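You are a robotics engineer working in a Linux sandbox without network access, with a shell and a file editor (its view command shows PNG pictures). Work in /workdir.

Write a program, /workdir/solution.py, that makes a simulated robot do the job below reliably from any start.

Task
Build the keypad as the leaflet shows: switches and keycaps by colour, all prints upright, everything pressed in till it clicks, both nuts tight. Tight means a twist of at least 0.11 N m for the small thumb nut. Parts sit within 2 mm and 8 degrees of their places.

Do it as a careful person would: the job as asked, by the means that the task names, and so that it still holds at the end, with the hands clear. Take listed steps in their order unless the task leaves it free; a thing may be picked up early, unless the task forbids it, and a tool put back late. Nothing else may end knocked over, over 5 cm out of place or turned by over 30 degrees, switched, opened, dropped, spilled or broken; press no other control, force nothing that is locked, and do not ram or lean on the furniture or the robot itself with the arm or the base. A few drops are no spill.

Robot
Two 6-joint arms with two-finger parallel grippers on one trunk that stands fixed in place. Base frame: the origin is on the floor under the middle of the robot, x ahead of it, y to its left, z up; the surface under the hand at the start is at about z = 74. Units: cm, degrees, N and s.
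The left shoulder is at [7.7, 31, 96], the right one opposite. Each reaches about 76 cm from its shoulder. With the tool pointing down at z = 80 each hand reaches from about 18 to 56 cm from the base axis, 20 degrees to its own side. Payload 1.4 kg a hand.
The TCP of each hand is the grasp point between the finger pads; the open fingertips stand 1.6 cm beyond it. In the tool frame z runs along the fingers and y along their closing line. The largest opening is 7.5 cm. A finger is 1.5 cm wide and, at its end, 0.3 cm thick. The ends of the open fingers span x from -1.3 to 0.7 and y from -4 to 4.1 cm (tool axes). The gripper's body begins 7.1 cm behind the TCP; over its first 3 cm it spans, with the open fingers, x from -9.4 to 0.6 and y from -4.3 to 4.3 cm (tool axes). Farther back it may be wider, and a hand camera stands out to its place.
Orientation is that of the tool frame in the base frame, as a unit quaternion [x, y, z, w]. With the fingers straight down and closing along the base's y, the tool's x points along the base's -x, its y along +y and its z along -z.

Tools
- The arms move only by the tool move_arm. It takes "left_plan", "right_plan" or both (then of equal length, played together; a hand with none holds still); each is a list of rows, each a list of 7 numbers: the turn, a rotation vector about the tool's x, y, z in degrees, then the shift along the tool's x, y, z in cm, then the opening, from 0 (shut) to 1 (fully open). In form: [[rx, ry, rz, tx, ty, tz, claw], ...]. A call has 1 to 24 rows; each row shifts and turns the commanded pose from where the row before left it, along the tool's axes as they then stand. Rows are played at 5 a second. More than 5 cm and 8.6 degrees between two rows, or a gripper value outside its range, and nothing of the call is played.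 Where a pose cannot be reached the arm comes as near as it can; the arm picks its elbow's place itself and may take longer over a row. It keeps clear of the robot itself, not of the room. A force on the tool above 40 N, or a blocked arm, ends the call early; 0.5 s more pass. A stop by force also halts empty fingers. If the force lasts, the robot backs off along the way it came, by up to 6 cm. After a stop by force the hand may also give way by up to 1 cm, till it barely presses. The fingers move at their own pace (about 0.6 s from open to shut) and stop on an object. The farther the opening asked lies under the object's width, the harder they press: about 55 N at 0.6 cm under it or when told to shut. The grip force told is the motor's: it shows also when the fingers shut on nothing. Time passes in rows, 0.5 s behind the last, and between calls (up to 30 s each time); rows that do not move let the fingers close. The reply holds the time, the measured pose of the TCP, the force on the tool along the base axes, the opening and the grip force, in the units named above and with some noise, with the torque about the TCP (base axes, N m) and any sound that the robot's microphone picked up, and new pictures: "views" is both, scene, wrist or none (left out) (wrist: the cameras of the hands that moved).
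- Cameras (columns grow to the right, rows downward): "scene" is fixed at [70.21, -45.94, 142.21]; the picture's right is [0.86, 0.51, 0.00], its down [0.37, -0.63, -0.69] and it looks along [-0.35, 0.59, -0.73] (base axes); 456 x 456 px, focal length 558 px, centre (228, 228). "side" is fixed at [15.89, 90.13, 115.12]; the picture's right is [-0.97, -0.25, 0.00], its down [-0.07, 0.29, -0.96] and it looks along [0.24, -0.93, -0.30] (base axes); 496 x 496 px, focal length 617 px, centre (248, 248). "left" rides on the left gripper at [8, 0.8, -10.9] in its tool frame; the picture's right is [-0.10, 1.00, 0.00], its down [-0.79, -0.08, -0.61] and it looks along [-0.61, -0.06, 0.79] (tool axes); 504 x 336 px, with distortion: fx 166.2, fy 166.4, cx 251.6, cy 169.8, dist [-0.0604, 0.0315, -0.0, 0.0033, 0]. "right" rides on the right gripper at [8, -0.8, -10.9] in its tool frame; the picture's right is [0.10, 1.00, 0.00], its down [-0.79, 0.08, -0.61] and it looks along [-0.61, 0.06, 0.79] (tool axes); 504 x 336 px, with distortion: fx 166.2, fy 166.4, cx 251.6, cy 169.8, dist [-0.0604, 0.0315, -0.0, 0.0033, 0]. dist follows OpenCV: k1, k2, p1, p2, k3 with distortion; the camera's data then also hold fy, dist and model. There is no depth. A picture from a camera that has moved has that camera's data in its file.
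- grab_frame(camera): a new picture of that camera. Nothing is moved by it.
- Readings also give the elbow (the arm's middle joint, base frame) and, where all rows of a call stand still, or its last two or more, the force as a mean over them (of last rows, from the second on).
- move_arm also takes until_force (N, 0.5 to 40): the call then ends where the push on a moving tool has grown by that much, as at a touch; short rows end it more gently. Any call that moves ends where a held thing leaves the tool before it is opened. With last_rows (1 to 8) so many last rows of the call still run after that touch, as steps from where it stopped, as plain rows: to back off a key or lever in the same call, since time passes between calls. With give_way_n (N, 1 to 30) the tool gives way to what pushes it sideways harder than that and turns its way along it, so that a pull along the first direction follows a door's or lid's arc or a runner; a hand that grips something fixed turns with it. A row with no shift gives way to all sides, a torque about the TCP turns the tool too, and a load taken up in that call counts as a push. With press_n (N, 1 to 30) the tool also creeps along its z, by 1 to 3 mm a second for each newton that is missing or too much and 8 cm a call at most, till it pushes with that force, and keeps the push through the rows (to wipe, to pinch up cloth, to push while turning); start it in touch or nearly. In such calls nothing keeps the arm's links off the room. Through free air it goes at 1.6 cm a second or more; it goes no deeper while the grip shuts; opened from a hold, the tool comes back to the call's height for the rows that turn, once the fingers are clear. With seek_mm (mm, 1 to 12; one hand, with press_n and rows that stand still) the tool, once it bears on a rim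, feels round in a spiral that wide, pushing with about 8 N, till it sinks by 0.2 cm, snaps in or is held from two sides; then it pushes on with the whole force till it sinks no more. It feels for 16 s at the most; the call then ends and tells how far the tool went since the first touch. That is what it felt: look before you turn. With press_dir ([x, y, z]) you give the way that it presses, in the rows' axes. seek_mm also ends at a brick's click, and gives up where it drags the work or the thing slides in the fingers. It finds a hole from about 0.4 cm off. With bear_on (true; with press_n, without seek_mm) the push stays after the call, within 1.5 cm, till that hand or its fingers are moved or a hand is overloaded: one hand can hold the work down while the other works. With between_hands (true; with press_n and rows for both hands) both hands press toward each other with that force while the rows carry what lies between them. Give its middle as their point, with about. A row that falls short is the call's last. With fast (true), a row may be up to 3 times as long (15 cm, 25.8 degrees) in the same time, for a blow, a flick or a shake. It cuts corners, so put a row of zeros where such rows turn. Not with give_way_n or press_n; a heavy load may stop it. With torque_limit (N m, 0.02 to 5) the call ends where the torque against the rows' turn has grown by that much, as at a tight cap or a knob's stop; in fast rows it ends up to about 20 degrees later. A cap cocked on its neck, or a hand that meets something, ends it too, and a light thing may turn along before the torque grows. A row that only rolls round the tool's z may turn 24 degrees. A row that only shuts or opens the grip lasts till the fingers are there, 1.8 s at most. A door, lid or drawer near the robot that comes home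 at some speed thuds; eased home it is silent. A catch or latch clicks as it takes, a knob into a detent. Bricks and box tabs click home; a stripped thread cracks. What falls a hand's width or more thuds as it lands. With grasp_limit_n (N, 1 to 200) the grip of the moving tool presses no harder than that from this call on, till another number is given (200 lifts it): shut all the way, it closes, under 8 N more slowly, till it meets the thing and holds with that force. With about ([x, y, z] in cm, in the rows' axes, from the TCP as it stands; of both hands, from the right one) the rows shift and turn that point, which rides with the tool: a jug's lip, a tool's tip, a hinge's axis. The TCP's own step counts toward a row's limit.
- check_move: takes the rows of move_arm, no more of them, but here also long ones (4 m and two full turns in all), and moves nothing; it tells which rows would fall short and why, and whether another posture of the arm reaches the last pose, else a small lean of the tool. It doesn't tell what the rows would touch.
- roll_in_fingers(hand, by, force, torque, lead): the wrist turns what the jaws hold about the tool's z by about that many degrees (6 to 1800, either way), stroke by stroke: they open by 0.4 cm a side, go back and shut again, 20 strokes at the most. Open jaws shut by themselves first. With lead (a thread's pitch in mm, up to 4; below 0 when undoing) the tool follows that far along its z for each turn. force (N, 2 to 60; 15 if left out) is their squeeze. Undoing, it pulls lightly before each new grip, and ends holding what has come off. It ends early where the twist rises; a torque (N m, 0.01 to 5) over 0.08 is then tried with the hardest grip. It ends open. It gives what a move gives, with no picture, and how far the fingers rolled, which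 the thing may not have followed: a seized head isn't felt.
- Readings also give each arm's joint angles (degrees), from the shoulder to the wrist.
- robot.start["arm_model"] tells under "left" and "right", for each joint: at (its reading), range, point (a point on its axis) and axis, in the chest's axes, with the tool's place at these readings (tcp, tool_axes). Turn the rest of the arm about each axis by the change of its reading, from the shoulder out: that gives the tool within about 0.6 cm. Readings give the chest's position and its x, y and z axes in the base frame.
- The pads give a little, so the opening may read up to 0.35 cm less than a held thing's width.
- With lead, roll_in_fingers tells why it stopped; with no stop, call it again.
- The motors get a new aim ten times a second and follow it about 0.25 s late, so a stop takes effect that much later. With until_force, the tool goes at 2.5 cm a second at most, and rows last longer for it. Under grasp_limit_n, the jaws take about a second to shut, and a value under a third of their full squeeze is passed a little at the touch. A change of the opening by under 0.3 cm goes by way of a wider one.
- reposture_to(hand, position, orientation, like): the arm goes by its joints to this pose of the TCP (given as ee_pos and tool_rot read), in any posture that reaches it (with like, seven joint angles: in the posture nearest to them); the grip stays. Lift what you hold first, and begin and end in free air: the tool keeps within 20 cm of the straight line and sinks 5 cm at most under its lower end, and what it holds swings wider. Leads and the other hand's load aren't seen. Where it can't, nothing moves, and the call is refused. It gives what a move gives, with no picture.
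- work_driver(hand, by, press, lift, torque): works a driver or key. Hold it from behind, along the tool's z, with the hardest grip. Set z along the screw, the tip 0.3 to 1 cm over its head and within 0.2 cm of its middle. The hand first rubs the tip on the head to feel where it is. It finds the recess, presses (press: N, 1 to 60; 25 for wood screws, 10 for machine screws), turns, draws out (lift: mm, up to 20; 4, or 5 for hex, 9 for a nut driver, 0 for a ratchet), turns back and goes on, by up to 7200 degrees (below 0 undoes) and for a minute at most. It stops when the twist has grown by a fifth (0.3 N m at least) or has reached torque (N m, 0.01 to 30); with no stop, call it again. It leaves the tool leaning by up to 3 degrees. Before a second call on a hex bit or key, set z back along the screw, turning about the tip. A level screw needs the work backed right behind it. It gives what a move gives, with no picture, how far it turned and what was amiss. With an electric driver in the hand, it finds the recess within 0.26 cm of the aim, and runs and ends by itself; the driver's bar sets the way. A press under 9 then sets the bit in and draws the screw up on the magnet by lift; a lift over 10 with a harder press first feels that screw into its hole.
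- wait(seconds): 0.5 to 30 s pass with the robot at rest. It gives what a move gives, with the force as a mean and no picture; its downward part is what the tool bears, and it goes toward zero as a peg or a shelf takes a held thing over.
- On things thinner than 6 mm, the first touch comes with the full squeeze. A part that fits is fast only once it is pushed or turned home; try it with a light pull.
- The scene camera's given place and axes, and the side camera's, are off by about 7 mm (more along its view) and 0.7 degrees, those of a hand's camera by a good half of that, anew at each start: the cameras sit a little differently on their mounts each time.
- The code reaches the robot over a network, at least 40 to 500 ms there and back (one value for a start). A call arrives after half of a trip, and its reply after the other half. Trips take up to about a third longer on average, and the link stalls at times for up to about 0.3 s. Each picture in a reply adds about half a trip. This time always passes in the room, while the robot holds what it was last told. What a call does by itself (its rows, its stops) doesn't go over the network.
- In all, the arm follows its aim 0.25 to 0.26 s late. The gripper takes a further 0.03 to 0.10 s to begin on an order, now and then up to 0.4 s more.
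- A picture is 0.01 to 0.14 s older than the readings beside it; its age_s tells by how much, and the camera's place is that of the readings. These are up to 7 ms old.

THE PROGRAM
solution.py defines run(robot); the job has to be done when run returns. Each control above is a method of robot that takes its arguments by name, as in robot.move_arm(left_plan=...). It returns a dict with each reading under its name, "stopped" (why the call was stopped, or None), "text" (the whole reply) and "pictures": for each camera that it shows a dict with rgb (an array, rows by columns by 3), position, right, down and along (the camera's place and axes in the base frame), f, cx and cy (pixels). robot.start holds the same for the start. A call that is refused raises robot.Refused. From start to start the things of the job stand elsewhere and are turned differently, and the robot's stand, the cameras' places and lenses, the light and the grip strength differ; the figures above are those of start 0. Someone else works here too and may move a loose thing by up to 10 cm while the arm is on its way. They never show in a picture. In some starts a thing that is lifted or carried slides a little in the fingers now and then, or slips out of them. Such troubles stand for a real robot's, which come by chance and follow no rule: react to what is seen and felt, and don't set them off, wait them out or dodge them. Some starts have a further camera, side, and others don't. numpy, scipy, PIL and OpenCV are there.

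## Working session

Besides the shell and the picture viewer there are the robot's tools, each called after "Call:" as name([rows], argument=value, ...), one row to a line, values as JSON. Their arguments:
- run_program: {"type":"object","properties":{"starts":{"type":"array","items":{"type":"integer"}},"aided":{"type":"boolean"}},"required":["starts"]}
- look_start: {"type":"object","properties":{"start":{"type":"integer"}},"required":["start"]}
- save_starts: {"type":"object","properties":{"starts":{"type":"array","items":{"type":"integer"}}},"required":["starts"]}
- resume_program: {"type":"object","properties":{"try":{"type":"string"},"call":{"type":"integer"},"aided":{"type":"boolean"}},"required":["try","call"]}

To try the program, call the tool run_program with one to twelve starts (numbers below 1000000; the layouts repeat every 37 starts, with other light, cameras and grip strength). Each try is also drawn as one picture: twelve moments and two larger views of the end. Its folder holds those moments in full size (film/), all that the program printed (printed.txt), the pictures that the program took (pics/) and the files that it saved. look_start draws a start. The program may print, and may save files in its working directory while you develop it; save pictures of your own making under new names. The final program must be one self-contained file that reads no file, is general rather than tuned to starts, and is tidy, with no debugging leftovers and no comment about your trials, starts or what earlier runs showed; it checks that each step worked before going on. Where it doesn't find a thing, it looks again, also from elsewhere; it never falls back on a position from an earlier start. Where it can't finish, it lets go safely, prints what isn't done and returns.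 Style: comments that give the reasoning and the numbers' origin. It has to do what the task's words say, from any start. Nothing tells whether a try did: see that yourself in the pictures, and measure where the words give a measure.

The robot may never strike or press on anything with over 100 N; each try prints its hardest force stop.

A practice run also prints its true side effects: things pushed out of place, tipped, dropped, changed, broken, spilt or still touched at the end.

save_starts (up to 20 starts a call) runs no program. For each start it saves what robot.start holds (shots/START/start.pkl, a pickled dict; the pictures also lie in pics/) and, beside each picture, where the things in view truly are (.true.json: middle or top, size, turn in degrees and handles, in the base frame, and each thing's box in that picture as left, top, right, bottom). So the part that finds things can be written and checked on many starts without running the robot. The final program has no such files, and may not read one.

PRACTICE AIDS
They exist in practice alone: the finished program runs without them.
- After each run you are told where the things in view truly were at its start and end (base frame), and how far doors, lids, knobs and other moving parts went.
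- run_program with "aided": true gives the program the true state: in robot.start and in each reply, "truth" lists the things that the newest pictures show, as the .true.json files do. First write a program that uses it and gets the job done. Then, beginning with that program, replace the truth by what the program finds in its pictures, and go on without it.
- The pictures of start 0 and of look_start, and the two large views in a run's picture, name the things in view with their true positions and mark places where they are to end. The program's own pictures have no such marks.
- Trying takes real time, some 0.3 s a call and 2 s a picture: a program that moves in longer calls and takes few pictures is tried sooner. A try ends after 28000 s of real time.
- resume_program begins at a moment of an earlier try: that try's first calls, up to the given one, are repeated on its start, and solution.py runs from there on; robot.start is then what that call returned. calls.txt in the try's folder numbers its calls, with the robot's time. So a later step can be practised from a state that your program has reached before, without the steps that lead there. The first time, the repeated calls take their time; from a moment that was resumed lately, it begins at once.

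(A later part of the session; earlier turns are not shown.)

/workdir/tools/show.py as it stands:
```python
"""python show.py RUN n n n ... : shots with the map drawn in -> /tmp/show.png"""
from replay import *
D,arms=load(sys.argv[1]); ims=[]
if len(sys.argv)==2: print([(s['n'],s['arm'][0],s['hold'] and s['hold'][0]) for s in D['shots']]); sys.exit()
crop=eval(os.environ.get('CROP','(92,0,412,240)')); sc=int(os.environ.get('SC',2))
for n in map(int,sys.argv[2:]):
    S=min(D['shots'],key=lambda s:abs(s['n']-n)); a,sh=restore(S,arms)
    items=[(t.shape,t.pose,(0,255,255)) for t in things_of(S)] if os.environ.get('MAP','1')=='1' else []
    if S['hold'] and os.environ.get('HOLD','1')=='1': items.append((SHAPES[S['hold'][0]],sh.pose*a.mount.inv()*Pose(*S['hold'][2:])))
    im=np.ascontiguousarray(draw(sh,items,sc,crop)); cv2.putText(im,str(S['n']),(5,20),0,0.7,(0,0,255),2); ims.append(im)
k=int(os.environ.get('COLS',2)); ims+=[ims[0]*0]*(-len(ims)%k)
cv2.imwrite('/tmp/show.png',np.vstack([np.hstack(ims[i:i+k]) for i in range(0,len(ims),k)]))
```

```bash
cd /workdir; cat src/d_shot.py src/c_parts.py
```

```text
# ---------------------------------------------------------------- pictures

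# Silhouette of a finger as its hand's camera sees it: (x, distance from the pad's face, z)
# in tool axes, down the front edge, round the tip and up the back edge. Measured in pictures.
FINGER = np.array([(0.70, 2.09, -4.30), (0.70, 1.13, -2.01), (0.68, 0.74, -1.03), (0.68, 0.49, 0.45),
                   (0.70, 0.26, 1.60), (0.70, 0.01, 1.60), (-0.41, 0.0, 1.60), (-1.88, 0.03, 0.04),
                   (-3.94, 0.18, -2.25)])
FINGER_ROOT = np.array([(-4.5, 0.0, -4.0), (0.7, 0.0, -6.5), (0.7, 2.6, -6.5), (0.7, 2.3, -4.6)])
PALM = np.array([(0.7, -4.6, -4.8), (0.7, 4.6, -4.8), (0.7, 4.9, -8.0), (0.0, 4.0, -13.5),
                 (0.0, -4.0, -13.5), (0.7, -4.9, -8.0)])
TIP = 1.6               # the fingertips stand so far beyond the TCP, from the task


def finger(outline, opening, side):
    return (outline + [0, opening / 2, 0]) * [1, side, 1]


def sample(image, pixels):
    """Interpolated image values at an array of pixel places with two axes before the last."""
    pixels = pixels.astype(np.float32)
    return cv2.remap(image, pixels[..., 0], pixels[..., 1], cv2.INTER_CUBIC, borderMode=cv2.BORDER_REPLICATE)


class Shot:
    """A picture of a hand's camera. `pose` is the best known place of the camera in the room."""

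    def __init__(self, picture, arm):
        self.rgb = picture['rgb'].astype(np.float32)
        self.focal = np.array([picture['f'], picture['fy']])
        self.centre = np.array([picture['cx'], picture['cy']])
        self.lens = np.array(picture['dist'], float)
        self.arm, self.read, self.joints, self.opening = arm, arm.read, arm.joints, arm.opening
        self.slip = np.zeros(6)
        self.locate()
        self.mask_gripper()

    def locate(self):
        """Work out the camera's pose anew. Tells how the arm's errors and the slip nudge it."""
        tool, J = self.arm.corrected(self.read, self.joints)
        self.pose = tool.nudged(self.slip) * self.arm.mount
        A = lever(self.pose.p - tool.p)
        return np.c_[A @ J, both(tool.R), A]

    def mask_gripper(self):
        clear = np.zeros(self.rgb.shape[:2], np.uint8)
        clear[2:-2, 2:-2] = 1
        outline = np.vstack([FINGER, FINGER_ROOT])
        for corners in (finger(outline, self.opening, -1), finger(outline, self.opening, 1), PALM):
            pixels = self.pixels(self.arm.mount.inv()(corners))
            cv2.fillPoly(clear, [np.round(pixels * 16).astype(np.int32)], 0, shift=4)
        self.clearance = cv2.distanceTransform(clear, cv2.DIST_L2, 3)

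    @property
    def colours(self):
        """The picture divided by the table's colour, which takes out the camera's cast and gain."""
        return self.rgb / self.arm.table_colour.astype(np.float32)

    def pixels(self, points):
        """Pixels of points given in camera axes (OpenCV's lens model)."""
        k1, k2, p1, p2, k3 = self.lens
        x, y = np.moveaxis(points[..., :2] / np.maximum(points[..., 2:], 0.5), -1, 0)
        r = x * x + y * y
        gain = 1 + r * (k1 + r * (k2 + r * k3))
        bent = np.stack([x * gain + 2 * p1 * x * y + p2 * (r + 2 * x * x),
                         y * gain + p1 * (r + 2 * y * y) + 2 * p2 * x * y], -1)
        return np.clip(bent * self.focal + self.centre, -2e3, 2e3)

    def project(self, points):
        return self.pixels(self.pose.inv()(points))

    def rays(self, pixels):
        camera = np.array([[self.focal[0], 0, self.centre[0]], [0, self.focal[1], self.centre[1]], [0, 0, 1]])
        flat = cv2.undistortPoints(np.array(pixels, float).reshape(-1, 1, 2), camera, self.lens)[:, 0]
        return unit(np.c_[flat, np.ones(len(flat))]) @ self.pose.R.T

    def on_level(self, pixels, z):
        rays = self.rays(pixels)
        return self.pose.p + rays * (z - self.pose.p[2]) / np.minimum(rays[:, 2:], -0.05)

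    def clear(self, pixels, margin=1.5):
        """Which pixels lie in the picture and off the gripper?"""
        rows, columns = self.clearance.shape
        u = np.clip(np.round(pixels[..., 0]), 0, columns - 1).astype(int)
        v = np.clip(np.round(pixels[..., 1]), 0, rows - 1).astype(int)
        return self.clearance[v, u] > margin

    def edges_near(self, pixels, normals, reach, rising=False):
        """How far along each normal the strongest near edge lies (pixels), and its step in colour.
        rising: only edges from dark to bright count."""
        along = np.arange(-reach - 1, reach + 1.01, 0.5)
        profile = sample(self.rgb, pixels[:, None] + along[:, None] * normals[:, None])
        change = profile[:, 2:] - profile[:, :-2]
        slope = np.maximum(change.sum(2), 0) / 3 ** 0.5 if rising else np.linalg.norm(change, axis=2)
        left, middle, right = slope[:, :-2], slope[:, 1:-1], slope[:, 2:]
        along = along[2:-2]
        peaks = np.where((middle >= left) & (middle > right), middle, 0)
        best = np.arange(len(pixels)), np.argmax(peaks * np.exp(-0.7 * (along / reach) ** 2), 1)
        bend = np.minimum(left[best] - 2 * middle[best] + right[best], -1e-6)
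        return along[best[1]] + 0.25 * np.clip((left[best] - right[best]) / bend, -1, 1), peaks[best]


class Fit:
    """A shape's pose, refined until its edges lie on the edges in some pictures.

    spread: the prior's standard deviations about the guess (three turns in radians, three shifts
    in cm, room axes). reach: how far off the guess may be (pixels). behind: what may hide the shape.
    info, pull: what the pictures alone tell of those six numbers. in_view: the part of the edges
    that is in clear view, share: the part of those that was found, count: how many that is."""

    MIN_STEP = 9.0      # grey levels per pixel; the grain stays below it
    EDGE_SD = 0.45      # pixels; more than one sample's scatter, as neighbours err alike

    def __init__(self, shots, shape, guess, spread, reach=3.0, behind=None):
        self.pose, self.info, self.share, self.count, self.in_view = guess, np.zeros((6, 6)), 0.0, 0, 0.0
        prior = np.diag(np.asarray(spread, float) ** -2)
        for k, r in enumerate(r for r in (12, 9, 9, 6, 6, 4.5, 3, 3, 2, 1.5, 1.5) if r <= reach):
            if k % 3 == 0:
                samples = [shape.seen_from(self.pose.inv()(shot.pose.p)) for shot in shots]
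                whole = sum(map(len, samples))
                if behind is not None:
                    samples = [s[~behind.hides(self.pose(s[:, :3]), shot.pose.p, -0.12)] for s, shot in zip(samples, shots)]
            rows = np.vstack([np.zeros((0, 8)), *[self.measure(shot, s, r) for s, shot in zip(samples, shots)]])
            if len(rows) < 5:
                return
            J, offset, strength = rows[:, :6], rows[:, 6], rows[:, 7]
            found = strength > self.MIN_STEP
            pull, step = prior @ guess.minus(self.pose), np.zeros(6)
            for width in (0.6, 0.3, 0.2, 0.2):
                weight = found * np.minimum(1, strength / 30) / (1 + ((offset - J @ step) / (width * r)) ** 2)
                self.info = (J.T * weight) @ J / self.EDGE_SD ** 2
                step = np.linalg.solve(self.info + prior, (J.T * weight) @ offset / self.EDGE_SD ** 2 + pull)
            self.pose = self.pose.nudged(step)
        self.pull = (J.T * weight) @ (offset - J @ step) / self.EDGE_SD ** 2
        self.count = int(np.sum(found & (abs(offset - J @ step) < 0.7)))
        self.share, self.in_view = self.count / len(found), len(found) / whole

    def measure(self, shot, samples, reach):
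        """Per edge sample in clear view: how the six numbers move it across its edge,
        how far off the picture's edge lies, and how strong that is."""
        points, along = self.pose(samples[:, :3]), samples[:, 3:6] @ self.pose.R.T
        pixels = shot.project(points + np.vstack([np.zeros(3), 0.01 * np.eye(3)])[:, None])
        clear = shot.clear(pixels[0], 1.0 + 0.5 * reach)
        if not clear.any():
            return np.zeros((0, 8))
        pixels, rates = pixels[0, clear], 100 * (pixels[1:, clear] - pixels[0, clear])
        normals = unit(np.einsum('an,anb->nb', along[clear].T, rates)[:, ::-1] * [1, -1] + 1e-12)
        rates = np.einsum('anb,nb->na', rates, normals)
        return np.column_stack([np.cross(points[clear] - self.pose.p, rates), rates,
                                *shot.edges_near(pixels, normals, reach)])


# ---------------------------------------------------------------- the keypad and its parts
# Sizes in cm, measured in close pictures. A part's frame is in the middle of its foot, with x along
# the row of keys (blue to white) and y toward the knobs, as it sits in the finished keypad.

LENGTH, WIDTH = 16.8, 5.6
KEY_COLOURS = ('blue', 'green', 'yellow', 'orange', 'red', 'white')     # left to right in the leaflet
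KEYS = [(1.905 * (i - 2.5), -1.5) for i in range(6)]
STUDS = [(-7.4, -1.5), (7.4, -1.5)]
SHAFTS = [(-6.0, 1.5), (6.0, 1.5)]
WINDOWS = {'display': (-2.2, 1.5), 'controller': (2.3, 1.5)}


def joined(shapes):
    return sum(shapes, NOTHING)


def box(x, y, low, high, w, h, edges='outline'):
    return solid(rectangle(x, y, low, w, h), rectangle(x, y, high, w, h), edges=edges)


def post(x, y, low, high, r, n=20, edges='outline'):
    return solid(circle(x, y, low, r, n), circle(x, y, high, r, n), edges=edges)


def square(z, side):
    return rectangle(0, 0, z, side, side)


SHAPES = {
    'base': joined([box(0, 0, 0.17, 1.65, 17.72, 5.57),
                    *[box(x, 0, 1.65, 2.2, 0.34, 5.57) for x in (-8.72, 8.72)],
                    *[post(x, y, 1.85, 3.2, 0.18, 12) for x, y in STUDS]]),
    'board': joined([box(0, 0, 0, 0.14, LENGTH, WIDTH),
                     *[mark(circle(x, y, 0.14, 0.215, 8)) for x, y in STUDS + KEYS],
                     *[box(x, y, 0.14, 0.68, 1.2, 1.2, 'top') + post(x, y, 0.68, 2.1, 0.3, 8, 'none') for x, y in SHAFTS]]),
    'plate': joined([box(0, 0, 0, 0.4, LENGTH, WIDTH, 'none'), mark(rectangle(0, 0, 0.4, LENGTH, WIDTH)),
                     *[mark(rectangle(x, y, 0.4, 1.4, 1.4)) for x, y in KEYS],
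                     *[mark(rectangle(x, y, 0.4, 1.28, 1.28)) for x, y in SHAFTS],
                     *[mark(circle(x, y, 0.4, 0.21, 8)) for x, y in STUDS],
                     mark(rectangle(*WINDOWS['display'], 0.4, 3.0, 1.0)),
                     mark(rectangle(*WINDOWS['controller'], 0.4, 3.06, 1.79))]),
    'nut': post(0, 0, 0.1, 1.02, 0.79) + mark(circle(0, 0, 1.08, 0.22, 8)),
    'display': box(0, 0, 0, 0.6, 2.91, 0.87) + box(0, 0, 0.6, 1.22, 3.92, 1.83),
    'controller': box(0, 0, 0, 1.13, 3.0, 1.7) + box(0, 0, 1.13, 1.23, 3.35, 1.72)
    + box(1.33, 0, 1.23, 1.47, 0.66, 0.83, 'top'),
    'switch': joined([solid(square(0, 1.25), square(0.45, 1.38)), solid(square(0.45, 1.54), square(1.12, 1.33), edges='top'),
                      mark(square(1.12, 0.69)), box(0, 0, 1.12, 1.5, 0.4, 0.4, 'none')]),
    'cap': solid(square(0, 1.79), square(0.9, 1.55), square(1.07, 1.44)),
    'knob': post(0, 0, 0, 1.33, 0.965) + mark(circle(0, 0, 1.48, 0.79)),
}
LONG_PARTS = ('base', 'board', 'plate')

# Colours as multiples of the table's.
PAINT = {'blue': (0.45, 0.61, 0.95), 'green': (0.52, 0.84, 0.53), 'yellow': (1.36, 1.09, 0.42),
         'orange': (1.29, 0.73, 0.41), 'red': (1.12, 0.47, 0.44), 'white': (1.44, 1.33, 1.25),
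         'brass': (1.07, 0.83, 0.42), 'black': (0.26, 0.24, 0.25), 'navy': (0.33, 0.33, 0.38),
         'purple': (0.61, 0.39, 0.66), 'steel': (1.05, 0.98, 0.95)}


def mirrored(*half):
    """An outline that is symmetric about the x axis, from its upper half."""
    return np.array([*half, *[(x, -y) for x, y in half[::-1]]])


FORWARD = mirrored((-0.42, 0.31), (0.0, 0.02), (0.0, 0.31), (0.46, 0.0))
PRINTS = {'blue': (-FORWARD, 'white'),
          'green': (mirrored((-0.28, 0.39), (0.38, 0.0)), 'white'),
          'yellow': (FORWARD, 'black'),
          'orange': (mirrored((-0.35, 0.27), (0.02, 0.27), (0.02, 0.4), (0.45, 0.0))[:, ::-1], 'black'),
          'red': (mirrored((-0.38, 0.17), (-0.05, 0.17), (0.36, 0.44)), 'white'),
          'white': (mirrored((-0.42, 0.13), (0.0, 0.13), (0.0, 0.35), (0.42, 0.0))[:, ::-1], 'black')}


def face(kind, colour):
    """A small part's top: its height, the half sizes of its inner part, and the patches on it."""
    if kind == 'cap':
        return 1.06, (0.56, 0.56), [PRINTS[colour]]
    if kind == 'switch':
        return 1.12, (0.56, 0.56), [(square(0, 0.69), 'black'), (square(0, 0.36), colour)]
    if kind == 'nut':
        return 1.07, (0.48, 0.48), [(circle(0, 0, 0, 0.22), 'black')]
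    if kind == 'knob':
        return 1.47, (0.72, 0.72), [(circle(0, 0, 0, 1.1), 'steel'), (circle(0, 0, 0, 0.79), 'black')]
    if kind == 'display':
        return 1.22, (1.6, 0.68), [(rectangle(0, -0.47, 0, 3.0, 0.2), 'steel')]
    return 1.3, (1.56, 0.6), [(rectangle(0.2, 0, 0, 0.7, 0.7), 'black'), (rectangle(1.33, 0, 0, 0.66, 0.83), 'white')]


SMALL_PARTS = [('nut', 'brass'), ('nut', 'brass'), ('display', 'navy'), ('controller', 'purple'),
               *[(kind, colour) for kind in ('switch', 'cap') for colour in KEY_COLOURS],
               ('knob', 'black'), ('knob', 'black')]
```

```bash
cd /workdir/tools; CROP="(132,0,372,230)" SC=3 COLS=2 python show.py 035_start1036 543 566 568 599; cat replay.py; cat ../src/f_world.py
```

```text
from lib import *
import types
def load(run):
    D=pickle.load(open(f'/workdir/runs/{run}/dev.pkl','rb')); s=int(run.split('start')[1])
    st=pickle.load(open(f'/workdir/shots/{s%37}/start.pkl','rb')); st.update(D['model'])
    return D,{n:Arm(FakeRobot(st),n,Ear()) for n in('left','right')}
def restore(S,arms):
    a=arms[S['arm']]; a.errors=S['errors'].copy(); a.table_colour=S['table']; a.read=Pose(*S['read']); a.joints=S['joints']; a.opening=S['opening']; a.slip=S['slip']; a.aim=a.read
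    pic=dict(rgb=cv2.imdecode(S['png'],1),f=S['focal'][0],fy=S['focal'][1],cx=S['centre'][0],cy=S['centre'][1],dist=S['lens'])
    sh=Shot(pic,a); sh.slip=S['slip']; sh.locate(); return a,sh
def things_of(S):
    out=[]
    for k,c,p,R,v,_ in S['things']:
        t=Thing(k,Pose(p,R),c); t.votes=v; out.append(t)
    return out
def bench_of(D,arms,S=None):
    S=S or D['shots'][-1]
    for s in D['shots']:
        if s['n']<=S['n']: arms[s['arm']].errors=s['errors'].copy()
    te=Terrain(); te.bound=D['bound']; te.edge=15
    inward=te.STEP*ndimage.distance_transform_edt(te.bound>TABLE+1.5); te.likely=np.minimum(te.bound,TABLE+2+1.6*inward)
    T=things_of(S); pad=[t for t in T if t.kind=='base'][0]
    return types.SimpleNamespace(arms=list(arms.values()),terrain=te,pad=pad,world=types.SimpleNamespace(things=T),allows=lambda *a:True)


# ---------------------------------------------------------------- what is where

UPRIGHT = np.array([0.002, 0.002, 1.0, 3.0, 3.0, 0.01])     # spread of a thing that stands on the table
ROUND = UPRIGHT * [1, 1, 0.001, 1, 1, 1]                    # of one whose turn does not show
ANYHOW = np.array([0.3, 0.3, 1.0, 3.0, 3.0, 1.5])           # and of one that may lie on something
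SLIP = np.r_[np.full(3, 0.003), np.full(3, 0.07)]           # what the arm's model leaves unexplained


class Thing:
    """A part, the keypad, or a mere spot of colour. `first` is its pose before the newest sightings."""

    def __init__(self, kind, pose, colour=None, spread=None):
        self.kind, self.colour, self.shape = kind, colour, SHAPES.get(kind)
        self.name = f'{colour} {kind}' if kind in ('switch', 'cap') else kind
        self.spread = np.array(spread) if spread else {'board': ANYHOW, 'plate': ANYHOW, 'nut': ROUND, 'knob': ROUND}.get(kind, UPRIGHT)
        self.pose = self.first = pose
        self.votes = np.zeros(len(self.turns()))    # what the pictures say for each of its turns
        self.sure, self.doubtful = False, False     # seen from near; but its top is not as it should be
        self.failures = []                          # the grasps that went wrong

    def turns(self):
        """The poses that differ from its own by the print alone."""
        step = {'cap': 90, 'display': 180, 'controller': 180}.get(self.kind, 360)
        return [self.pose * Pose(R=about_z(yaw)) for yaw in range(0, 360, step)]

    @property
    def upright(self):
        return self.turns()[np.argmax(self.votes)]


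def lever(offset):
    """Carries a nudge about one point over to a point that far from it."""
    x, y, z = offset
    A = np.eye(6)
    A[3:, :3] = [[0, z, -y], [-z, 0, x], [y, -x, 0]]
    return A


def both(R):
    return np.kron(np.eye(2), R)


class Sighting:
    """A thing's pose as one picture tells it, kept in the camera's axes. info and pull are the
    curvature and the slope of the picture's evidence at that pose."""

    def __init__(self, shot, thing, pose, info, pull=np.zeros(6)):
        self.shot, self.thing, self.pose = shot, thing, shot.pose.inv() * pose
        B = both(shot.pose.R)
        info, pull = B.T @ info @ B, B.T @ pull
        # A thing that is a little bigger than thought looks like one that is a little nearer.
        ray = np.r_[0, 0, 0, self.pose.p]
        share = info @ ray / (ray @ info @ ray + (0.002 if thing.kind in LONG_PARTS else 0.03) ** -2)
        self.info, self.pull = info - np.outer(share, info @ ray), pull - share * (ray @ pull)


class Map:
    """The arms' errors and the things' poses, estimated together (an iterated Kalman filter).
    The things are the marks by which the arms are calibrated, better with every picture."""

    def __init__(self, arms):
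        self.arms, self.things = arms, []
        self.covariance = block_diag(*[block for arm in arms
                                       for block in (np.diag(Arm.SPREAD ** 2), arm.mount_covariance)])
        self.first = {arm: arm.errors.copy() for arm in arms}

    def places(self, shots=()):
        ends = np.cumsum([27] * len(self.arms) + [6] * (len(self.things) + len(shots)))
        return {key: np.arange(a, b) for key, a, b in zip([*self.arms, *self.things, *shots], [0, *ends], ends)}

    def add(self, thing):
        thing.first = thing.pose
        self.things.append(thing)
        self.covariance = block_diag(self.covariance, np.diag(thing.spread ** 2))

    def drop(self, thing):
        if thing in self.things:
            index = self.places()[thing]
            self.covariance = np.delete(np.delete(self.covariance, index, 0), index, 1)
            self.things.remove(thing)

    def loosen(self, key, spread):
        """Allow that a thing has moved by about so much since it was last seen."""
        index = self.places()[key]
        self.covariance[index, index] += np.square(spread)

    def adjust(self, sightings, rounds=3, keep=False):
        """Move all estimates to agree with the sightings. keep: count these as known from now on."""
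        shots = list(dict.fromkeys(s.shot for s in sightings))
        at, known = self.places(shots), len(self.covariance)
        prior = block_diag(np.linalg.inv(self.covariance), *[np.diag(SLIP ** -2)] * len(shots))
        for k in range(rounds):
            H, rates = prior.copy(), {shot: shot.locate() for shot in shots}
            g = prior @ np.concatenate([self.first[arm] - arm.errors for arm in self.arms]
                                       + [t.first.minus(t.pose) for t in self.things] + [-s.slip for s in shots])
            for s in sightings:
                J = both(s.shot.pose.R.T) @ np.c_[np.eye(6), -lever(s.thing.pose.p - s.shot.pose.p) @ rates[s.shot]]
                miss = s.pose.minus(s.shot.pose.inv() * s.thing.pose)
                misfit = max(0.0, miss @ s.info @ miss + 2 * miss @ s.pull)
                weight = 1 / (1 + misfit / (20 * 4 ** (rounds - 1 - k)))      # false sightings fade out
                index = np.r_[at[s.thing], at[s.shot.arm], at[s.shot]]
                H[np.ix_(index, index)] += weight * J.T @ s.info @ J
                g[index] += weight * J.T @ (s.info @ miss + s.pull)
            step = np.linalg.solve(H, g)
            for arm in self.arms:
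                arm.errors += step[at[arm]]
            for thing in self.things:
                thing.pose = thing.pose.nudged(step[at[thing]])
            for shot in shots:
                shot.slip = shot.slip + step[at[shot]]
        for shot in shots:
            shot.locate()
        if keep:
            self.covariance = np.linalg.inv(H)[:known, :known]
            self.first = {arm: arm.errors.copy() for arm in self.arms}
            for thing in self.things:
                thing.first = thing.pose


# ---------------------------------------------------------------- a first calibration, by spots of colour

def table_colour(shots):
    """The table's colour to one camera: the commonest colour in the middle of the work space."""
    grid = np.array([(x, y, TABLE) for x in np.arange(30, 56, 0.7) for y in np.arange(-18, 22, 0.7)])
    colours = np.log(5 + np.vstack([sample(cv2.blur(shot.rgb, (3, 3)), pixels[None])[0][shot.clear(pixels, 3)]
                                    for shot in shots for pixels in [shot.project(grid)]]).clip(0))
    centre = np.median(colours, 0)
    for radius in (0.15, 0.1, 0.07):
        off = colours - centre
        centre = np.median(colours[np.linalg.norm(off - 0.7 * off.mean(1, keepdims=True), axis=1) < radius], 0)
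    return np.exp(centre) - 5


def tints(colours):
    """Two numbers for hue and saturation and one for brightness, of colours that were divided
    by the table's. The 0.15 keeps the grain of dark things from counting as colour."""
    r, g, b = np.moveaxis(np.maximum(colours, 0), -1, 0)
    level = (r + g + b) / 3 + 0.15
    return np.stack([(r - g) / 2 ** 0.5 / level, (r + g - 2 * b) / 6 ** 0.5 / level, np.log(level / 1.15)], -1)


def spots(shot):
    """(pixel, hue) of the small coloured patches that stand alone on the table."""
    tint = tints(cv2.GaussianBlur(shot.colours, (0, 0), 0.8))
    strength = np.hypot(tint[..., 0], tint[..., 1])
    found = []
    for outline in cv2.findContours((strength > 0.2).astype(np.uint8), cv2.RETR_EXTERNAL, cv2.CHAIN_APPROX_NONE)[0]:
        outline = outline[:, 0].astype(float)
        if not 12 < len(outline) < 150 or not shot.clear(outline, 2.5).all():
            continue
        middle = cv2.convexHull(outline.astype(np.float32))
        moments = cv2.moments(middle)
        middle = np.array([moments['m10'], moments['m01']]) / max(moments['m00'], 1e-6)
        sides = cv2.minAreaRect(shot.on_level(outline, SPOT_HEIGHT)[:, :2].astype(np.float32))[1]
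        around = sample(tint, (middle + 1.9 * (outline - middle))[None])[0]
        on_table = (np.hypot(around[:, 0], around[:, 1]) < 0.08) & (abs(around[:, 2] + 0.1) < 0.35)
        if 1.2 < min(sides) and max(sides) < 3.6 and on_table.mean() > 0.6 and shot.rays(middle)[0, 2] < -0.55:
            hue = sample(tint, (middle + 0.6 * (outline - middle))[None])[0, :, :2].mean(0)
            found.append((middle, unit(hue)))
    return found


SPOT_HEIGHT = TABLE + 0.55


def calibrate(arms, shots):
    """Bring the arms' errors down to a few millimetres, by matching spots from picture to picture."""
    world, sightings = Map(arms), []
    seen = {shot: spots(shot) for shot in shots}

    def match(shot, slack):
        shot.locate()
        if not seen[shot]:
            return []
        pixels, hues = map(np.array, zip(*seen[shot]))
        places, marks = shot.on_level(pixels, SPOT_HEIGHT), list(world.things)
        offsets = np.array([m.pose.p for m in marks]).reshape(1, -1, 3) - places[:, None]
        offsets[hues @ np.array([m.colour for m in marks]).reshape(-1, 2).T < 0.95] = 99
        # An arm that is 6 degrees off shifts all spots alike, by up to 3 cm: the pairs vote on that shift.
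        shifts = np.vstack([np.zeros(3), offsets[np.linalg.norm(offsets, axis=2) < slack]])
        apart = np.linalg.norm(offsets - shifts[:, None, None], axis=3)
        votes = np.exp(-apart.min(2, initial=9) ** 2).sum(1) - 0.15 * np.linalg.norm(shifts, axis=1)
        found = []
        for place, hue, distances in zip(places, hues, apart[np.argmax(votes)]):
            if distances.min(initial=9) < 0.6 + 0.2 * slack:
                mark = marks[np.argmin(distances)]
            else:
                mark = Thing('spot', Pose(place + shifts[np.argmax(votes)]), hue, [1, 1, 1, 5, 5, 0.15])
                world.add(mark)
            ray = place - shot.pose.p
            across = (np.eye(3) - np.outer(unit(ray), unit(ray))) / (0.004 * norm(ray)) ** 2
            found.append(Sighting(shot, mark, Pose(place), block_diag(np.zeros((3, 3)), across)))
        return found

    for shot in shots:
        sightings += match(shot, 6.0)
        world.adjust(sightings)
    for mark in list(world.things):
        world.drop(mark)
    sightings = [s for shot in shots for s in match(shot, 1.0)]
    world.adjust(sightings)
    for mark in list(world.things):
        world.drop(mark)
    return world
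```

View /tmp/show.png

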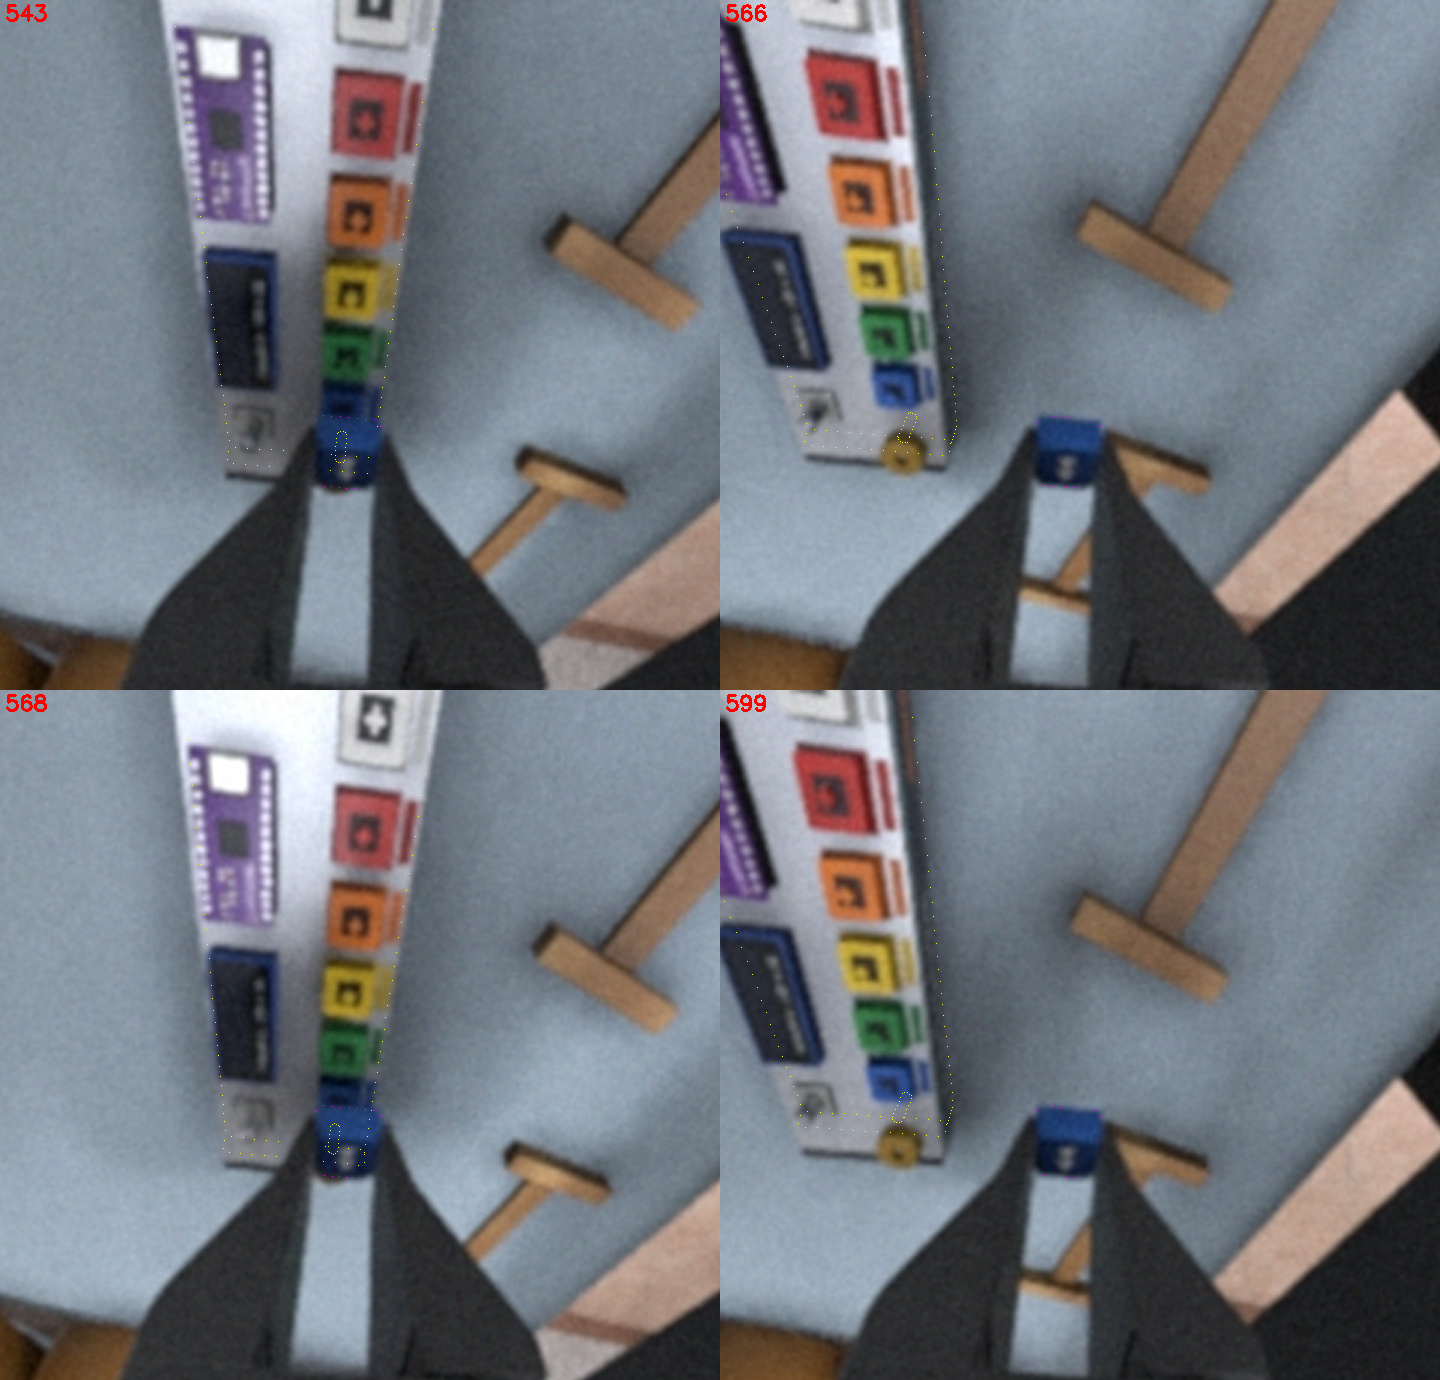

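```bash
cd /workdir; awk '/PART white cap/{f=1} f' runs/035_start1006/log.txt | grep -vE "^  lowered|^   back|^    then|^   turned|^  pad" | sed 's/ real [0-9]* cpu [0-9]*//' | cut -c1-135 | head -64
```

```text
PART white cap [38.58 -13.04 74.03 yaw 72.3 tilt 0.0] votes [ 9.12 14.27  9.11 19.37] [n 1323 t 2063 loose 0]
  plan white cap cost 4.07 right 90 0 (0, 0, 0) ('via', '[37.60 -1.80 74.00 yaw -150.0 tilt 0.0]', 'left', 180, 8, 0)
  identify white cap -> white cap 1.22 votes [10.04 15.65 10.09 21.08]
  grip 1.71 off [-0.09  0.    0.03] F [-1.8  0.   0.3]
  in hand 7 1.00 0.96 [-0.01 -0.11  0.04] [ 0.07 -0.01  0.  ]
  set down [36.95 -1.89 74.00 yaw -150.0 tilt 0.6] [n 1344 t 2091 loose 0]
PART white cap [36.95 -1.89 74.00 yaw -150.0 tilt 0.0] votes [21.08 10.04 15.65 10.09] [n 1347 t 2095 loose 0]
  plan white cap cost 1.10 left 180 8 (0, 0, 0) direct
  identify white cap -> white cap 1.01 votes [23.21 10.98 17.04 11.09]
  grip 1.71 off [0.12 0.04 0.06] F [ 0.6 -1.6  2.4]
  in hand 7 0.83 0.98 [-0.05 -0.07 -0.31] [ 0.14  0.   -0.  ]
  in hand 1 0.39 0.51 [-0.16 -0.03 -0.  ] [ 0.02 -0.01 -0.  ]
   ref aim [-0.47  0.38] at [-0.68  0.48 -0.3 ] F 3.80 
   ref aim [-0.52 -0.31] at [-0.63 -0.24 -0.31] F 2.30 
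   tap aim [0. 0.] at [-0.21 -0.18 -0.04] F 1.70 
   tap aim [0. 0.] at [-0.21 -0.05 -0.13] F 2.50 
   tap aim [0. 0.] at [-0.13  0.06 -0.21] F 2.60 heard: pop
  TROUBLE a catch has let go under the taps [n 1375 t 2132 loose 1]
  set down [42.16 18.99 73.96 yaw 90.1 tilt 0.1] [n 1380 t 2140 loose 1]
   touch white switch left 16 [ 0.18 -0.05 -0.49] F [-1.3  1.2  6.7] 
   poke 8 white switch [ 0.14 -0.03 -0.42] F [-0.4  0.4  9.7]  [n 1395 t 2158 loose 1]
   touch red cap left 8 [-0.05  0.04 -0.14] F [-2.   0.6  2.8] 
   poke 8 red cap [-0.08  0.02 -0.02] F [0.3 0.3 8.1]  [n 1405 t 2170 loose 1]
   touch controller left 0 [ 0.07 -0.09  0.17] F [ 0.1 -0.5  3.3] 
   poke 8 controller [ 0.04 -0.14  0.29] F [1.6 0.  8.3]  [n 1417 t 2186 loose 1]
   touch display left 16 [-0.02  0.05 -0.16] F [-2.4  1.4  2.3] 
   poke 8 display [-0.11 -0.03  0.  ] F [ 0.  -0.4  7.6]  [n 1429 t 2202 loose 1]
   touch orange cap left 8 [ 0.06  0.02 -0.12] F [-1.9  0.2  2.3] 
   poke 8 orange cap [ 0.02  0.02 -0.02] F [-0.2 -0.7  7.6]  [n 1440 t 2215 loose 1]
   touch yellow cap left 8 [ 0.22 -0.08 -0.12] F [-2.3  0.3  1.9] 
   poke 8 yellow cap [ 0.23 -0.09 -0.01] F [ 0.6 -0.5  8.8]  [n 1458 t 2236 loose 1]
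   touch green cap left 16 [-0.04 -0.03 -0.19] F [0.  0.9 1.2] 
   poke 8 green cap [-0.08  0.04 -0.02] F [ 1.3 -0.4  9. ]  [n 1477 t 2257 loose 1]
   touch blue cap left 16 [ 0.01  0.07 -0.19] F [-2.3  1.6  2.7] 
   poke 8 blue cap [-0.05  0.04  0.02] F [-2.4  1.3  6.9]  [n 1487 t 2269 loose 1]
   touch white switch left 16 [ 0.25 -0.13 -0.53] F [-1.3  0.3  4.8] 
   poke 8 white switch [ 0.22 -0.04 -0.44] F [-1.1  0.7  9.3]  [n 1501 t 2286 loose 1]
   poke 14 white switch [-0.2  -0.02 -0.21] F [-1.5  0.3 12.8] heard: pop [n 1502 t 2287 loose 2]
SLACKEN left 48 [n 1505 t 2290 loose 2]
SLACKEN left 88 [n 1518 t 2310 loose 2]
   touch white switch left 16 [ 0.15 -0.06 -0.49] F [-1.5  0.8  6.1] 
   poke 8 white switch [ 0.04  0.01 -0.37] F [ 0.2 -0.1  9.5]  [n 1541 t 2342 loose 2]
   touch red cap left 8 [-0.19 -0.07 -0.19] F [-0.9  0.4  3.9] 
   poke 8 red cap [-0.11 -0.07 -0.04] F [ 0.5 -0.6  7.4]  [n 1551 t 2354 loose 2]
   touch controller left 0 [-0.02 -0.03  0.13] F [-0.7  0.6  0.5] 
   poke 8 controller [-0.1   0.04  0.33] F [-2.1  1.8  6. ]  [n 1564 t 2371 loose 2]
   touch display left 16 [ 0.15 -0.03 -0.23] F [ 0.6 -0.8  4.7] 
   poke 8 display [ 0.06 -0.07 -0.1 ] F [ 0.7 -0.8  7.7]  [n 1577 t 2388 loose 2]
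   touch orange cap left 8 [-0.04 -0.08 -0.14] F [-2.1  1.   1.9] 
   poke 8 orange cap [-0.07 -0.08 -0.03] F [ 0.8 -0.7  8.8]  [n 1591 t 2404 loose 2]
   touch yellow cap left 8 [ 0.05 -0.01 -0.12] F [0.3 0.2 6. ] 
   poke 8 yellow cap [ 0.   -0.02 -0.02] F [ 2.1 -0.9  8.8]  [n 1602 t 2418 loose 2]
   touch green cap left 16 [-0.03  0.01 -0.1 ] F [-2.7  2.4  2.6] 
   poke 8 green cap [-0.02  0.08  0.  ] F [ 0.7 -0.6  8.6]  [n 1613 t 2431 loose 2]
   touch blue cap left 16 [ 0.09 -0.05 -0.14] F [-1.4  1.6  2.5] 
   poke 8 blue cap [ 0.03 -0.06 -0.01] F [1.4 0.  8.2]  [n 1626 t 2447 loose 2]
   touch white switch left 16 [ 0.18 -0.1  -0.5 ] F [-1.7  1.1  5. ] 
   poke 8 white switch [ 0.13 -0.07 -0.42] F [-0.1  0.3  9.1]  [n 1642 t 2466 loose 2]
   poke 14 white switch [-0.24 -0.09 -0.19] F [-0.8  0.4 13.9]  [n 1643 t 2467 loose 2]
   touch red cap left 8 [ 0.01 -0.09 -0.31] F [-1.9  0.2  1.8] 
   poke 8 red cap [-0.02 -0.08 -0.03] F [-0.4  0.8  7.7]  [n 1657 t 2484 loose 2]
   poke 14 red cap [-0.07 -0.07  0.09] F [-0.4 -0.3 11. ]  [n 1658 t 2485 loose 2]
   touch controller left 0 [ 0.07 -0.02  0.14] F [-1.6  0.6  1.1] 
   poke 8 controller [0.01 0.   0.32] F [-1.3  0.5  6.1]  [n 1673 t 2504 loose 2]
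```

```bash
cd /workdir; awk '/PART orange cap/{f=1} f' runs/035_start1033/log.txt | grep -E "PART|plan|TROUBLE|NOT TH|stray|!!|search|IN |TAKE|pop|thud|WRITE|SLACK|adopt|GAVE" | sed 's/ real [0-9]* cpu [0-9]*//' | cut -c1-150 | head -90
```

```text
PART orange cap [49.78 -30.86 73.99 yaw 14.6 tilt 0.0] votes [0.87 0.79 1.06 0.78] [n 849 t 1314 loose 0]
  TROUBLE no hand can bring the orange cap to its place [n 849 t 1314 loose 0]
  NOT THERE orange cap [49.86 -30.72 73.99 yaw 11.6 tilt 0.0] {'base': (0.66, 59)}
  search cap orange [52.43 -0.14 74.  ] 0
  stray? orange cap 0.10 [45.43 1.24 76.78 yaw 19.5 tilt 9.9]
  search cap orange [56.46  2.82 73.97] 0
  stray? orange cap 0.09 [45.50 1.09 77.16 yaw 11.3 tilt 16.8]
  search cap orange [44.   -0.09 75.8 ] 0
  adopt orange cap [50.43 -30.24 74.00 yaw 19.6 tilt 0.0] 0.96
PART orange cap [50.43 -30.24 74.00 yaw 19.6 tilt 0.0] votes [0.08 0.07 0.09 0.07] [n 873 t 1352 loose 0]
  plan orange cap cost 14.56 right 180 0 (0, 0, 0) direct
  TROUBLE a finger stands on something [n 883 t 1366 loose 0]
PART orange cap [50.42 -30.20 74.00 yaw 15.3 tilt 0.0] votes [1.49 1.39 1.74 1.3 ] [n 884 t 1368 loose 0]
  plan orange cap cost 14.07 right 180 8 (0, 0, 0) ('via', '[39.20 -11.40 74.00 yaw 120.0 tilt 0.0]', 'right', 0, 8, 0)
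  !! 895 ['stopped in row 1 (right hand): the force on the tool passed its limit at 40 N (the readings are from after the stop); the commanded pose is
PART orange cap [38.98 -11.40 74.00 yaw 120.1 tilt 0.0] votes [3.1  2.48 2.78 2.57] [n 908 t 1397 loose 0]
  plan orange cap cost 1.10 right 0 8 (0, 0, 0) direct
  IN orange cap right residual [ 0.18  0.05 -0.12] [-0.2   0.05  0.1 ] [n 930 t 1426 loose 0]
PART red cap [39.32 -16.81 74.00 yaw 63.6 tilt 0.0] votes [11.15 14.14 38.19 13.81] [n 940 t 1438 loose 0]
  plan red cap cost 3.57 right 180 0 (0, 0, 0) ('via', '[32.80 -0.20 74.00 yaw 180.0 tilt 0.0]', 'left', 180, 8, 0)
PART red cap [33.10 0.05 74.00 yaw -179.7 tilt 0.0] votes [40.09 14.69 11.79 15.03] [n 960 t 1465 loose 0]
  plan red cap cost 1.10 left 180 8 (0, 0, 0) direct
  IN red cap left residual [-0.16 -0.17 -0.07] [-0.15  0.17  0.09] [n 985 t 1498 loose 0]
PART white cap [40.00 -21.70 74.01 yaw -28.4 tilt 0.0] votes [28.14 11.23 15.1  10.63] [n 997 t 1513 loose 0]
  plan white cap cost 2.22 right 0 16 (0, 0, 0) direct
   tap aim [0. 0.] at [ 0.08 -0.01 -0.22] F 1.90 heard: pop
  TROUBLE a catch has let go under the taps [n 1019 t 1543 loose 1]
   poke 14 white switch [-0.62 -0.25  0.31] F [ 0.9  0.6 11.2] heard: pop, snap [n 1142 t 1703 loose 1]
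SLACKEN right 48 [n 1145 t 1705 loose 1]
SLACKEN left 88 [n 1159 t 1727 loose 1]
   poke 14 red cap [0.55 0.1  0.26] F [ 1.8 -0.6 12.3] heard: pop [n 1303 t 1912 loose 2]
   poke 14 green cap [0.17 0.02 0.03] F [-0.4 -1.4 12.7] heard: pop [n 1378 t 2009 loose 3]
WRITE OFF [n 1536 t 2195 loose 3]
PART white cap [38.79 -11.12 73.99 yaw 0.7 tilt 0.1] votes [54.03 21.95 31.04 21.31] [n 1536 t 2195 loose 3]
  plan white cap cost 1.92 right 0 16 (0, 0, 0) direct
  IN white cap right residual [ 0.21 -0.03 -0.13] [-0.24 -0.03  0.07] [n 1562 t 2228 loose 3]
  !! 1599 ['stopped in row 4 (right hand): the torque grew by the amount asked; the commanded pose is now the measured one']
  !! 1615 ['stopped in row 5 (right hand): the torque grew by the amount asked; the commanded pose is now the measured one']
  !! 1619 ['stopped in row 4 (right hand): the torque grew by the amount asked; the commanded pose is now the measured one']
  !! 1636 ['stopped in row 10 (left hand): the torque grew by the amount asked; the commanded pose is now the measured one']
  !! 1640 ['stopped in row 4 (left hand): the torque grew by the amount asked; the commanded pose is now the measured one']
PART knob [60.89 -21.84 74.01 yaw -0.0 tilt 0.1] votes [0.] [n 1642 t 2347 loose 3]
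  plan knob cost 2.67 right 0 24 (0, 0, 0) direct
  TROUBLE the keypad is not where it was [n 1659 t 2374 loose 3]
PART knob [38.93 -11.90 74.00 yaw -0.2 tilt 0.0] votes [0.] [n 1669 t 2389 loose 3]
  plan knob cost 0.00 right 0 0 (0, 0, 0) direct
  IN knob right residual [0.09 0.   0.16] [-0.09  0.   -0.16] [n 1690 t 2419 loose 2]
PART knob [28.29 -0.04 74.04 yaw 0.0 tilt 0.2] votes [0.] [n 1696 t 2426 loose 3]
  plan knob cost 0.00 left 0 0 (0, 0, 0) direct
  IN knob left residual [-0.21 -0.04  0.1 ] [-0.16  0.14 -0.1 ] [n 1726 t 2469 loose 2]
     .. eased heard: pop
   poke 14 yellow cap [0.24 0.12 0.03] F [ 0.1  0.3 14.8] heard: pop [n 1956 t 2772 loose 5]
SLACKEN right 64 [n 1959 t 2774 loose 5]
SLACKEN left 80 [n 1969 t 2789 loose 5]
```

```bash
cd /workdir; awk '/PART white cap/{f=1} f' runs/035_start1033/log.txt | grep -vE "^  lowered|^   back|^    then|^   turned|^  pad" | sed 's/ real [0-9]* cpu [0-9]*//' | cut -c1-135 | head -16;  grep -E "white switch" runs/035_start1033/log.txt | sed 's/ real [0-9]* cpu [0-9]*//' | cut -c1-135 | tail -22; grep -E "white switch" runs/035_start1006/log.txt | sed 's/ real [0-9]* cpu [0-9]*//' | cut -c1-135 | head -8; cat tools/crop.py; cd tools; python show.py 035_start1006 | tr ')' '\n' | awk -F'[(,]' '$3>1330&&$3<1560{printf "%s%s ",$3,$4}'; echo; python show.py 035_start1033 | tr ')' '\n' | awk -F'[(,]' '$3>990&&$3<1200{printf "%s%s ",$3,$4}'
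```

```text
PART white cap [40.00 -21.70 74.01 yaw -28.4 tilt 0.0] votes [28.14 11.23 15.1  10.63] [n 997 t 1513 loose 0]
  plan white cap cost 2.22 right 0 16 (0, 0, 0) direct
  identify white cap -> white cap 1.27 votes [29.74 11.94 16.17 11.33]
  grip 1.71 off [ 0.07 -0.04  0.02] F [ 0.4 -0.8  2.8]
  in hand 7 0.88 0.97 [-0.12 -0.1   0.12] [ 0.05 -0.02  0.01]
  in hand 1 0.94 0.84 [-0.09  0.06  0.88] [0.05 0.04 0.  ]
   ref aim [0.19 0.58] at [ 0.23  0.61 -0.03] F 2.10 
   tap aim [0. 0.] at [-0.06  0.2  -0.11] F 2.40 
   tap aim [0. 0.] at [ 0.08 -0.01 -0.22] F 1.90 heard: pop
  TROUBLE a catch has let go under the taps [n 1019 t 1543 loose 1]
  set down [38.89 -11.15 73.95 yaw 0.6 tilt 0.5] [n 1024 t 1551 loose 1]
   touch white switch left 16 [ 0.07  0.05 -0.46] F [-1.5  0.6  5.3] 
   poke 8 white switch [ 0.08 -0.1  -0.32] F [-0.5  0.4  7.1]  [n 1037 t 1570 loose 1]
   touch red cap left 8 [ 0.02  0.02 -0.16] F [-0.8  0.9  2.2] 
   poke 8 red cap [ 0.05 -0.09 -0.06] F [ 1.3 -2.9  8.7]  [n 1048 t 1583 loose 1]
   touch controller left 0 [0.11 0.   0.15] F [-0.1  0.3  2.5] 
  plan white switch cost 4.43 right 0 24 (0, 0, 0) direct
  NOT THERE white switch [52.43 -0.14 74.00 yaw 4.2 tilt 0.0] {'base': (0.66, 65)}
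  adopt white switch [55.42 -8.03 74.00 yaw 2.4 tilt 0.0] 0.99
  TROUBLE the white switch is not where it was [n 689 t 1113 loose 0]
PART white switch [55.42 -8.03 74.00 yaw 2.4 tilt 0.0] votes [0.] [n 689 t 1113 loose 0]
  plan white switch cost 4.63 right 0 24 (0, 0, 0) direct
  identify white switch -> white switch 1.24 votes [0.]
  IN white switch right residual [0.01 0.02 0.07] [ 0.02  0.02 -0.06] [n 713 t 1142 loose 0]
   touch white switch right 24 [-0.06  0.06 -0.19] F [-0.2 -1.4  3.2] heard: snap
   touch white switch left 16 [ 0.07  0.05 -0.46] F [-1.5  0.6  5.3] 
   poke 8 white switch [ 0.08 -0.1  -0.32] F [-0.5  0.4  7.1]  [n 1037 t 1570 loose 1]
   touch white switch left 16 [ 0.12  0.1  -0.46] F [-0.1  0.2  5.8] 
   poke 8 white switch [ 0.14 -0.02 -0.37] F [-0.3  0.2  8.4]  [n 1141 t 1701 loose 1]
   poke 14 white switch [-0.62 -0.25  0.31] F [ 0.9  0.6 11.2] heard: pop, snap [n 1142 t 1703 loose 1]
   touch white switch left 16 [ 0.2   0.19 -0.48] F [0.  1.9 4.6] 
   poke 8 white switch [-0.58 -0.12  0.13] F [1.2 1.4 5.3]  [n 1182 t 1761 loose 1]
   touch white switch left 16 [ 0.19  0.17 -0.44] F [-0.6  1.7  5.3] 
   poke 8 white switch [-0.43 -0.08  0.14] F [0.7 0.3 5.5]  [n 1286 t 1893 loose 1]
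   poke 14 white switch [-0.49 -0.2   0.29] F [ 1.3 -0.6 11.2]  [n 1287 t 1894 loose 1]
   touch white switch left 16 [ 0.16  0.19 -0.49] F [-1.   1.   4.9] 
   poke 8 white switch [-0.27 -0.08 -0.09] F [0.  0.6 4. ]  [n 1415 t 2051 loose 3]
   poke 14 white switch [-0.59 -0.29  0.28] F [ 1.9 -0.9 12.1]  [n 1416 t 2052 loose 3]
PART white switch [54.43 25.12 73.98 yaw 20.0 tilt 0.1] votes [0.] [n 917 t 1506 loose 0]
  plan white switch cost 2.18 left 0 8 (0, 0, 0) direct
  identify white switch -> white switch 1.17 votes [0.]
  IN white switch left residual [ 0.02 -0.03  0.14] [-0.01  0.03 -0.14] [n 943 t 1536 loose -1]
   touch white switch left 16 [ 0.18 -0.05 -0.49] F [-1.3  1.2  6.7] 
   poke 8 white switch [ 0.14 -0.03 -0.42] F [-0.4  0.4  9.7]  [n 1395 t 2158 loose 1]
   touch white switch left 16 [ 0.25 -0.13 -0.53] F [-1.3  0.3  4.8] 
   poke 8 white switch [ 0.22 -0.04 -0.44] F [-1.1  0.7  9.3]  [n 1501 t 2286 loose 1]
"""crop.py run x y z n0 n1 : crops of a place from the shots between n0 and n1"""
from replay import *
def crops(run,P,n0,n1,k=5,r=28):
    D,arms=load(run); ims=[]; P=np.array(P,float)
    for S in D['shots']:
        if n0<=S['n']<=n1:
            a,sh=restore(S,arms); u,v=sh.project(P[None])[0]; dist=norm(sh.pose.p-P)
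            if r<u<504-r and r<v<336-r and sh.clear(np.array([u,v]),3) and dist<34 and sh.pose.inv()(P)[2]>3:
                u,v=int(u),int(v); im=np.ascontiguousarray(draw(sh,[],168//r,(u-r,v-r,u+r,v+r))); cv2.putText(im,f"{run[9:]} {S['n']} d{dist:.0f}",(3,14),0,0.5,(0,0,255),1); ims.append((S['n'],dist,im))
    ims=ims[:2]+sorted(ims[2:],key=lambda i:i[1])[:k-2]; ims=[i[2] for i in ims]
    return np.hstack(ims+[np.zeros((2*r*(168//r),)*2+(3,),np.uint8)]*(k-len(ims)))
if __name__=='__main__':
    cv2.imwrite('/tmp/show.png',cv2.resize(np.vstack([crops(*a) for a in eval(sys.argv[1])]),None,fx=0.6,fy=0.6,interpolation=cv2.INTER_AREA))
1331 'r' 1341 'r' 1353 'l' 1361 'l' 1363 'l' 1386 'l' 1400 'l' 1410 'l' 1422 'l' 1434 'l' 1445 'l' 1463 'l' 1482 'l' 1492 'l' 1507 'l' 1520 'l' 1532 'l' 1546 'l' 1556 'l' 
1003 'r' 1009 'r' 1011 'r' 1031 'l' 1042 'l' 1053 'l' 1066 'r' 1082 'l' 1097 'r' 1108 'r' 1118 'r' 1132 'l' 1148 'r' 1162 'l' 1173 'l' 1187 'l' 1198 'l' 
```

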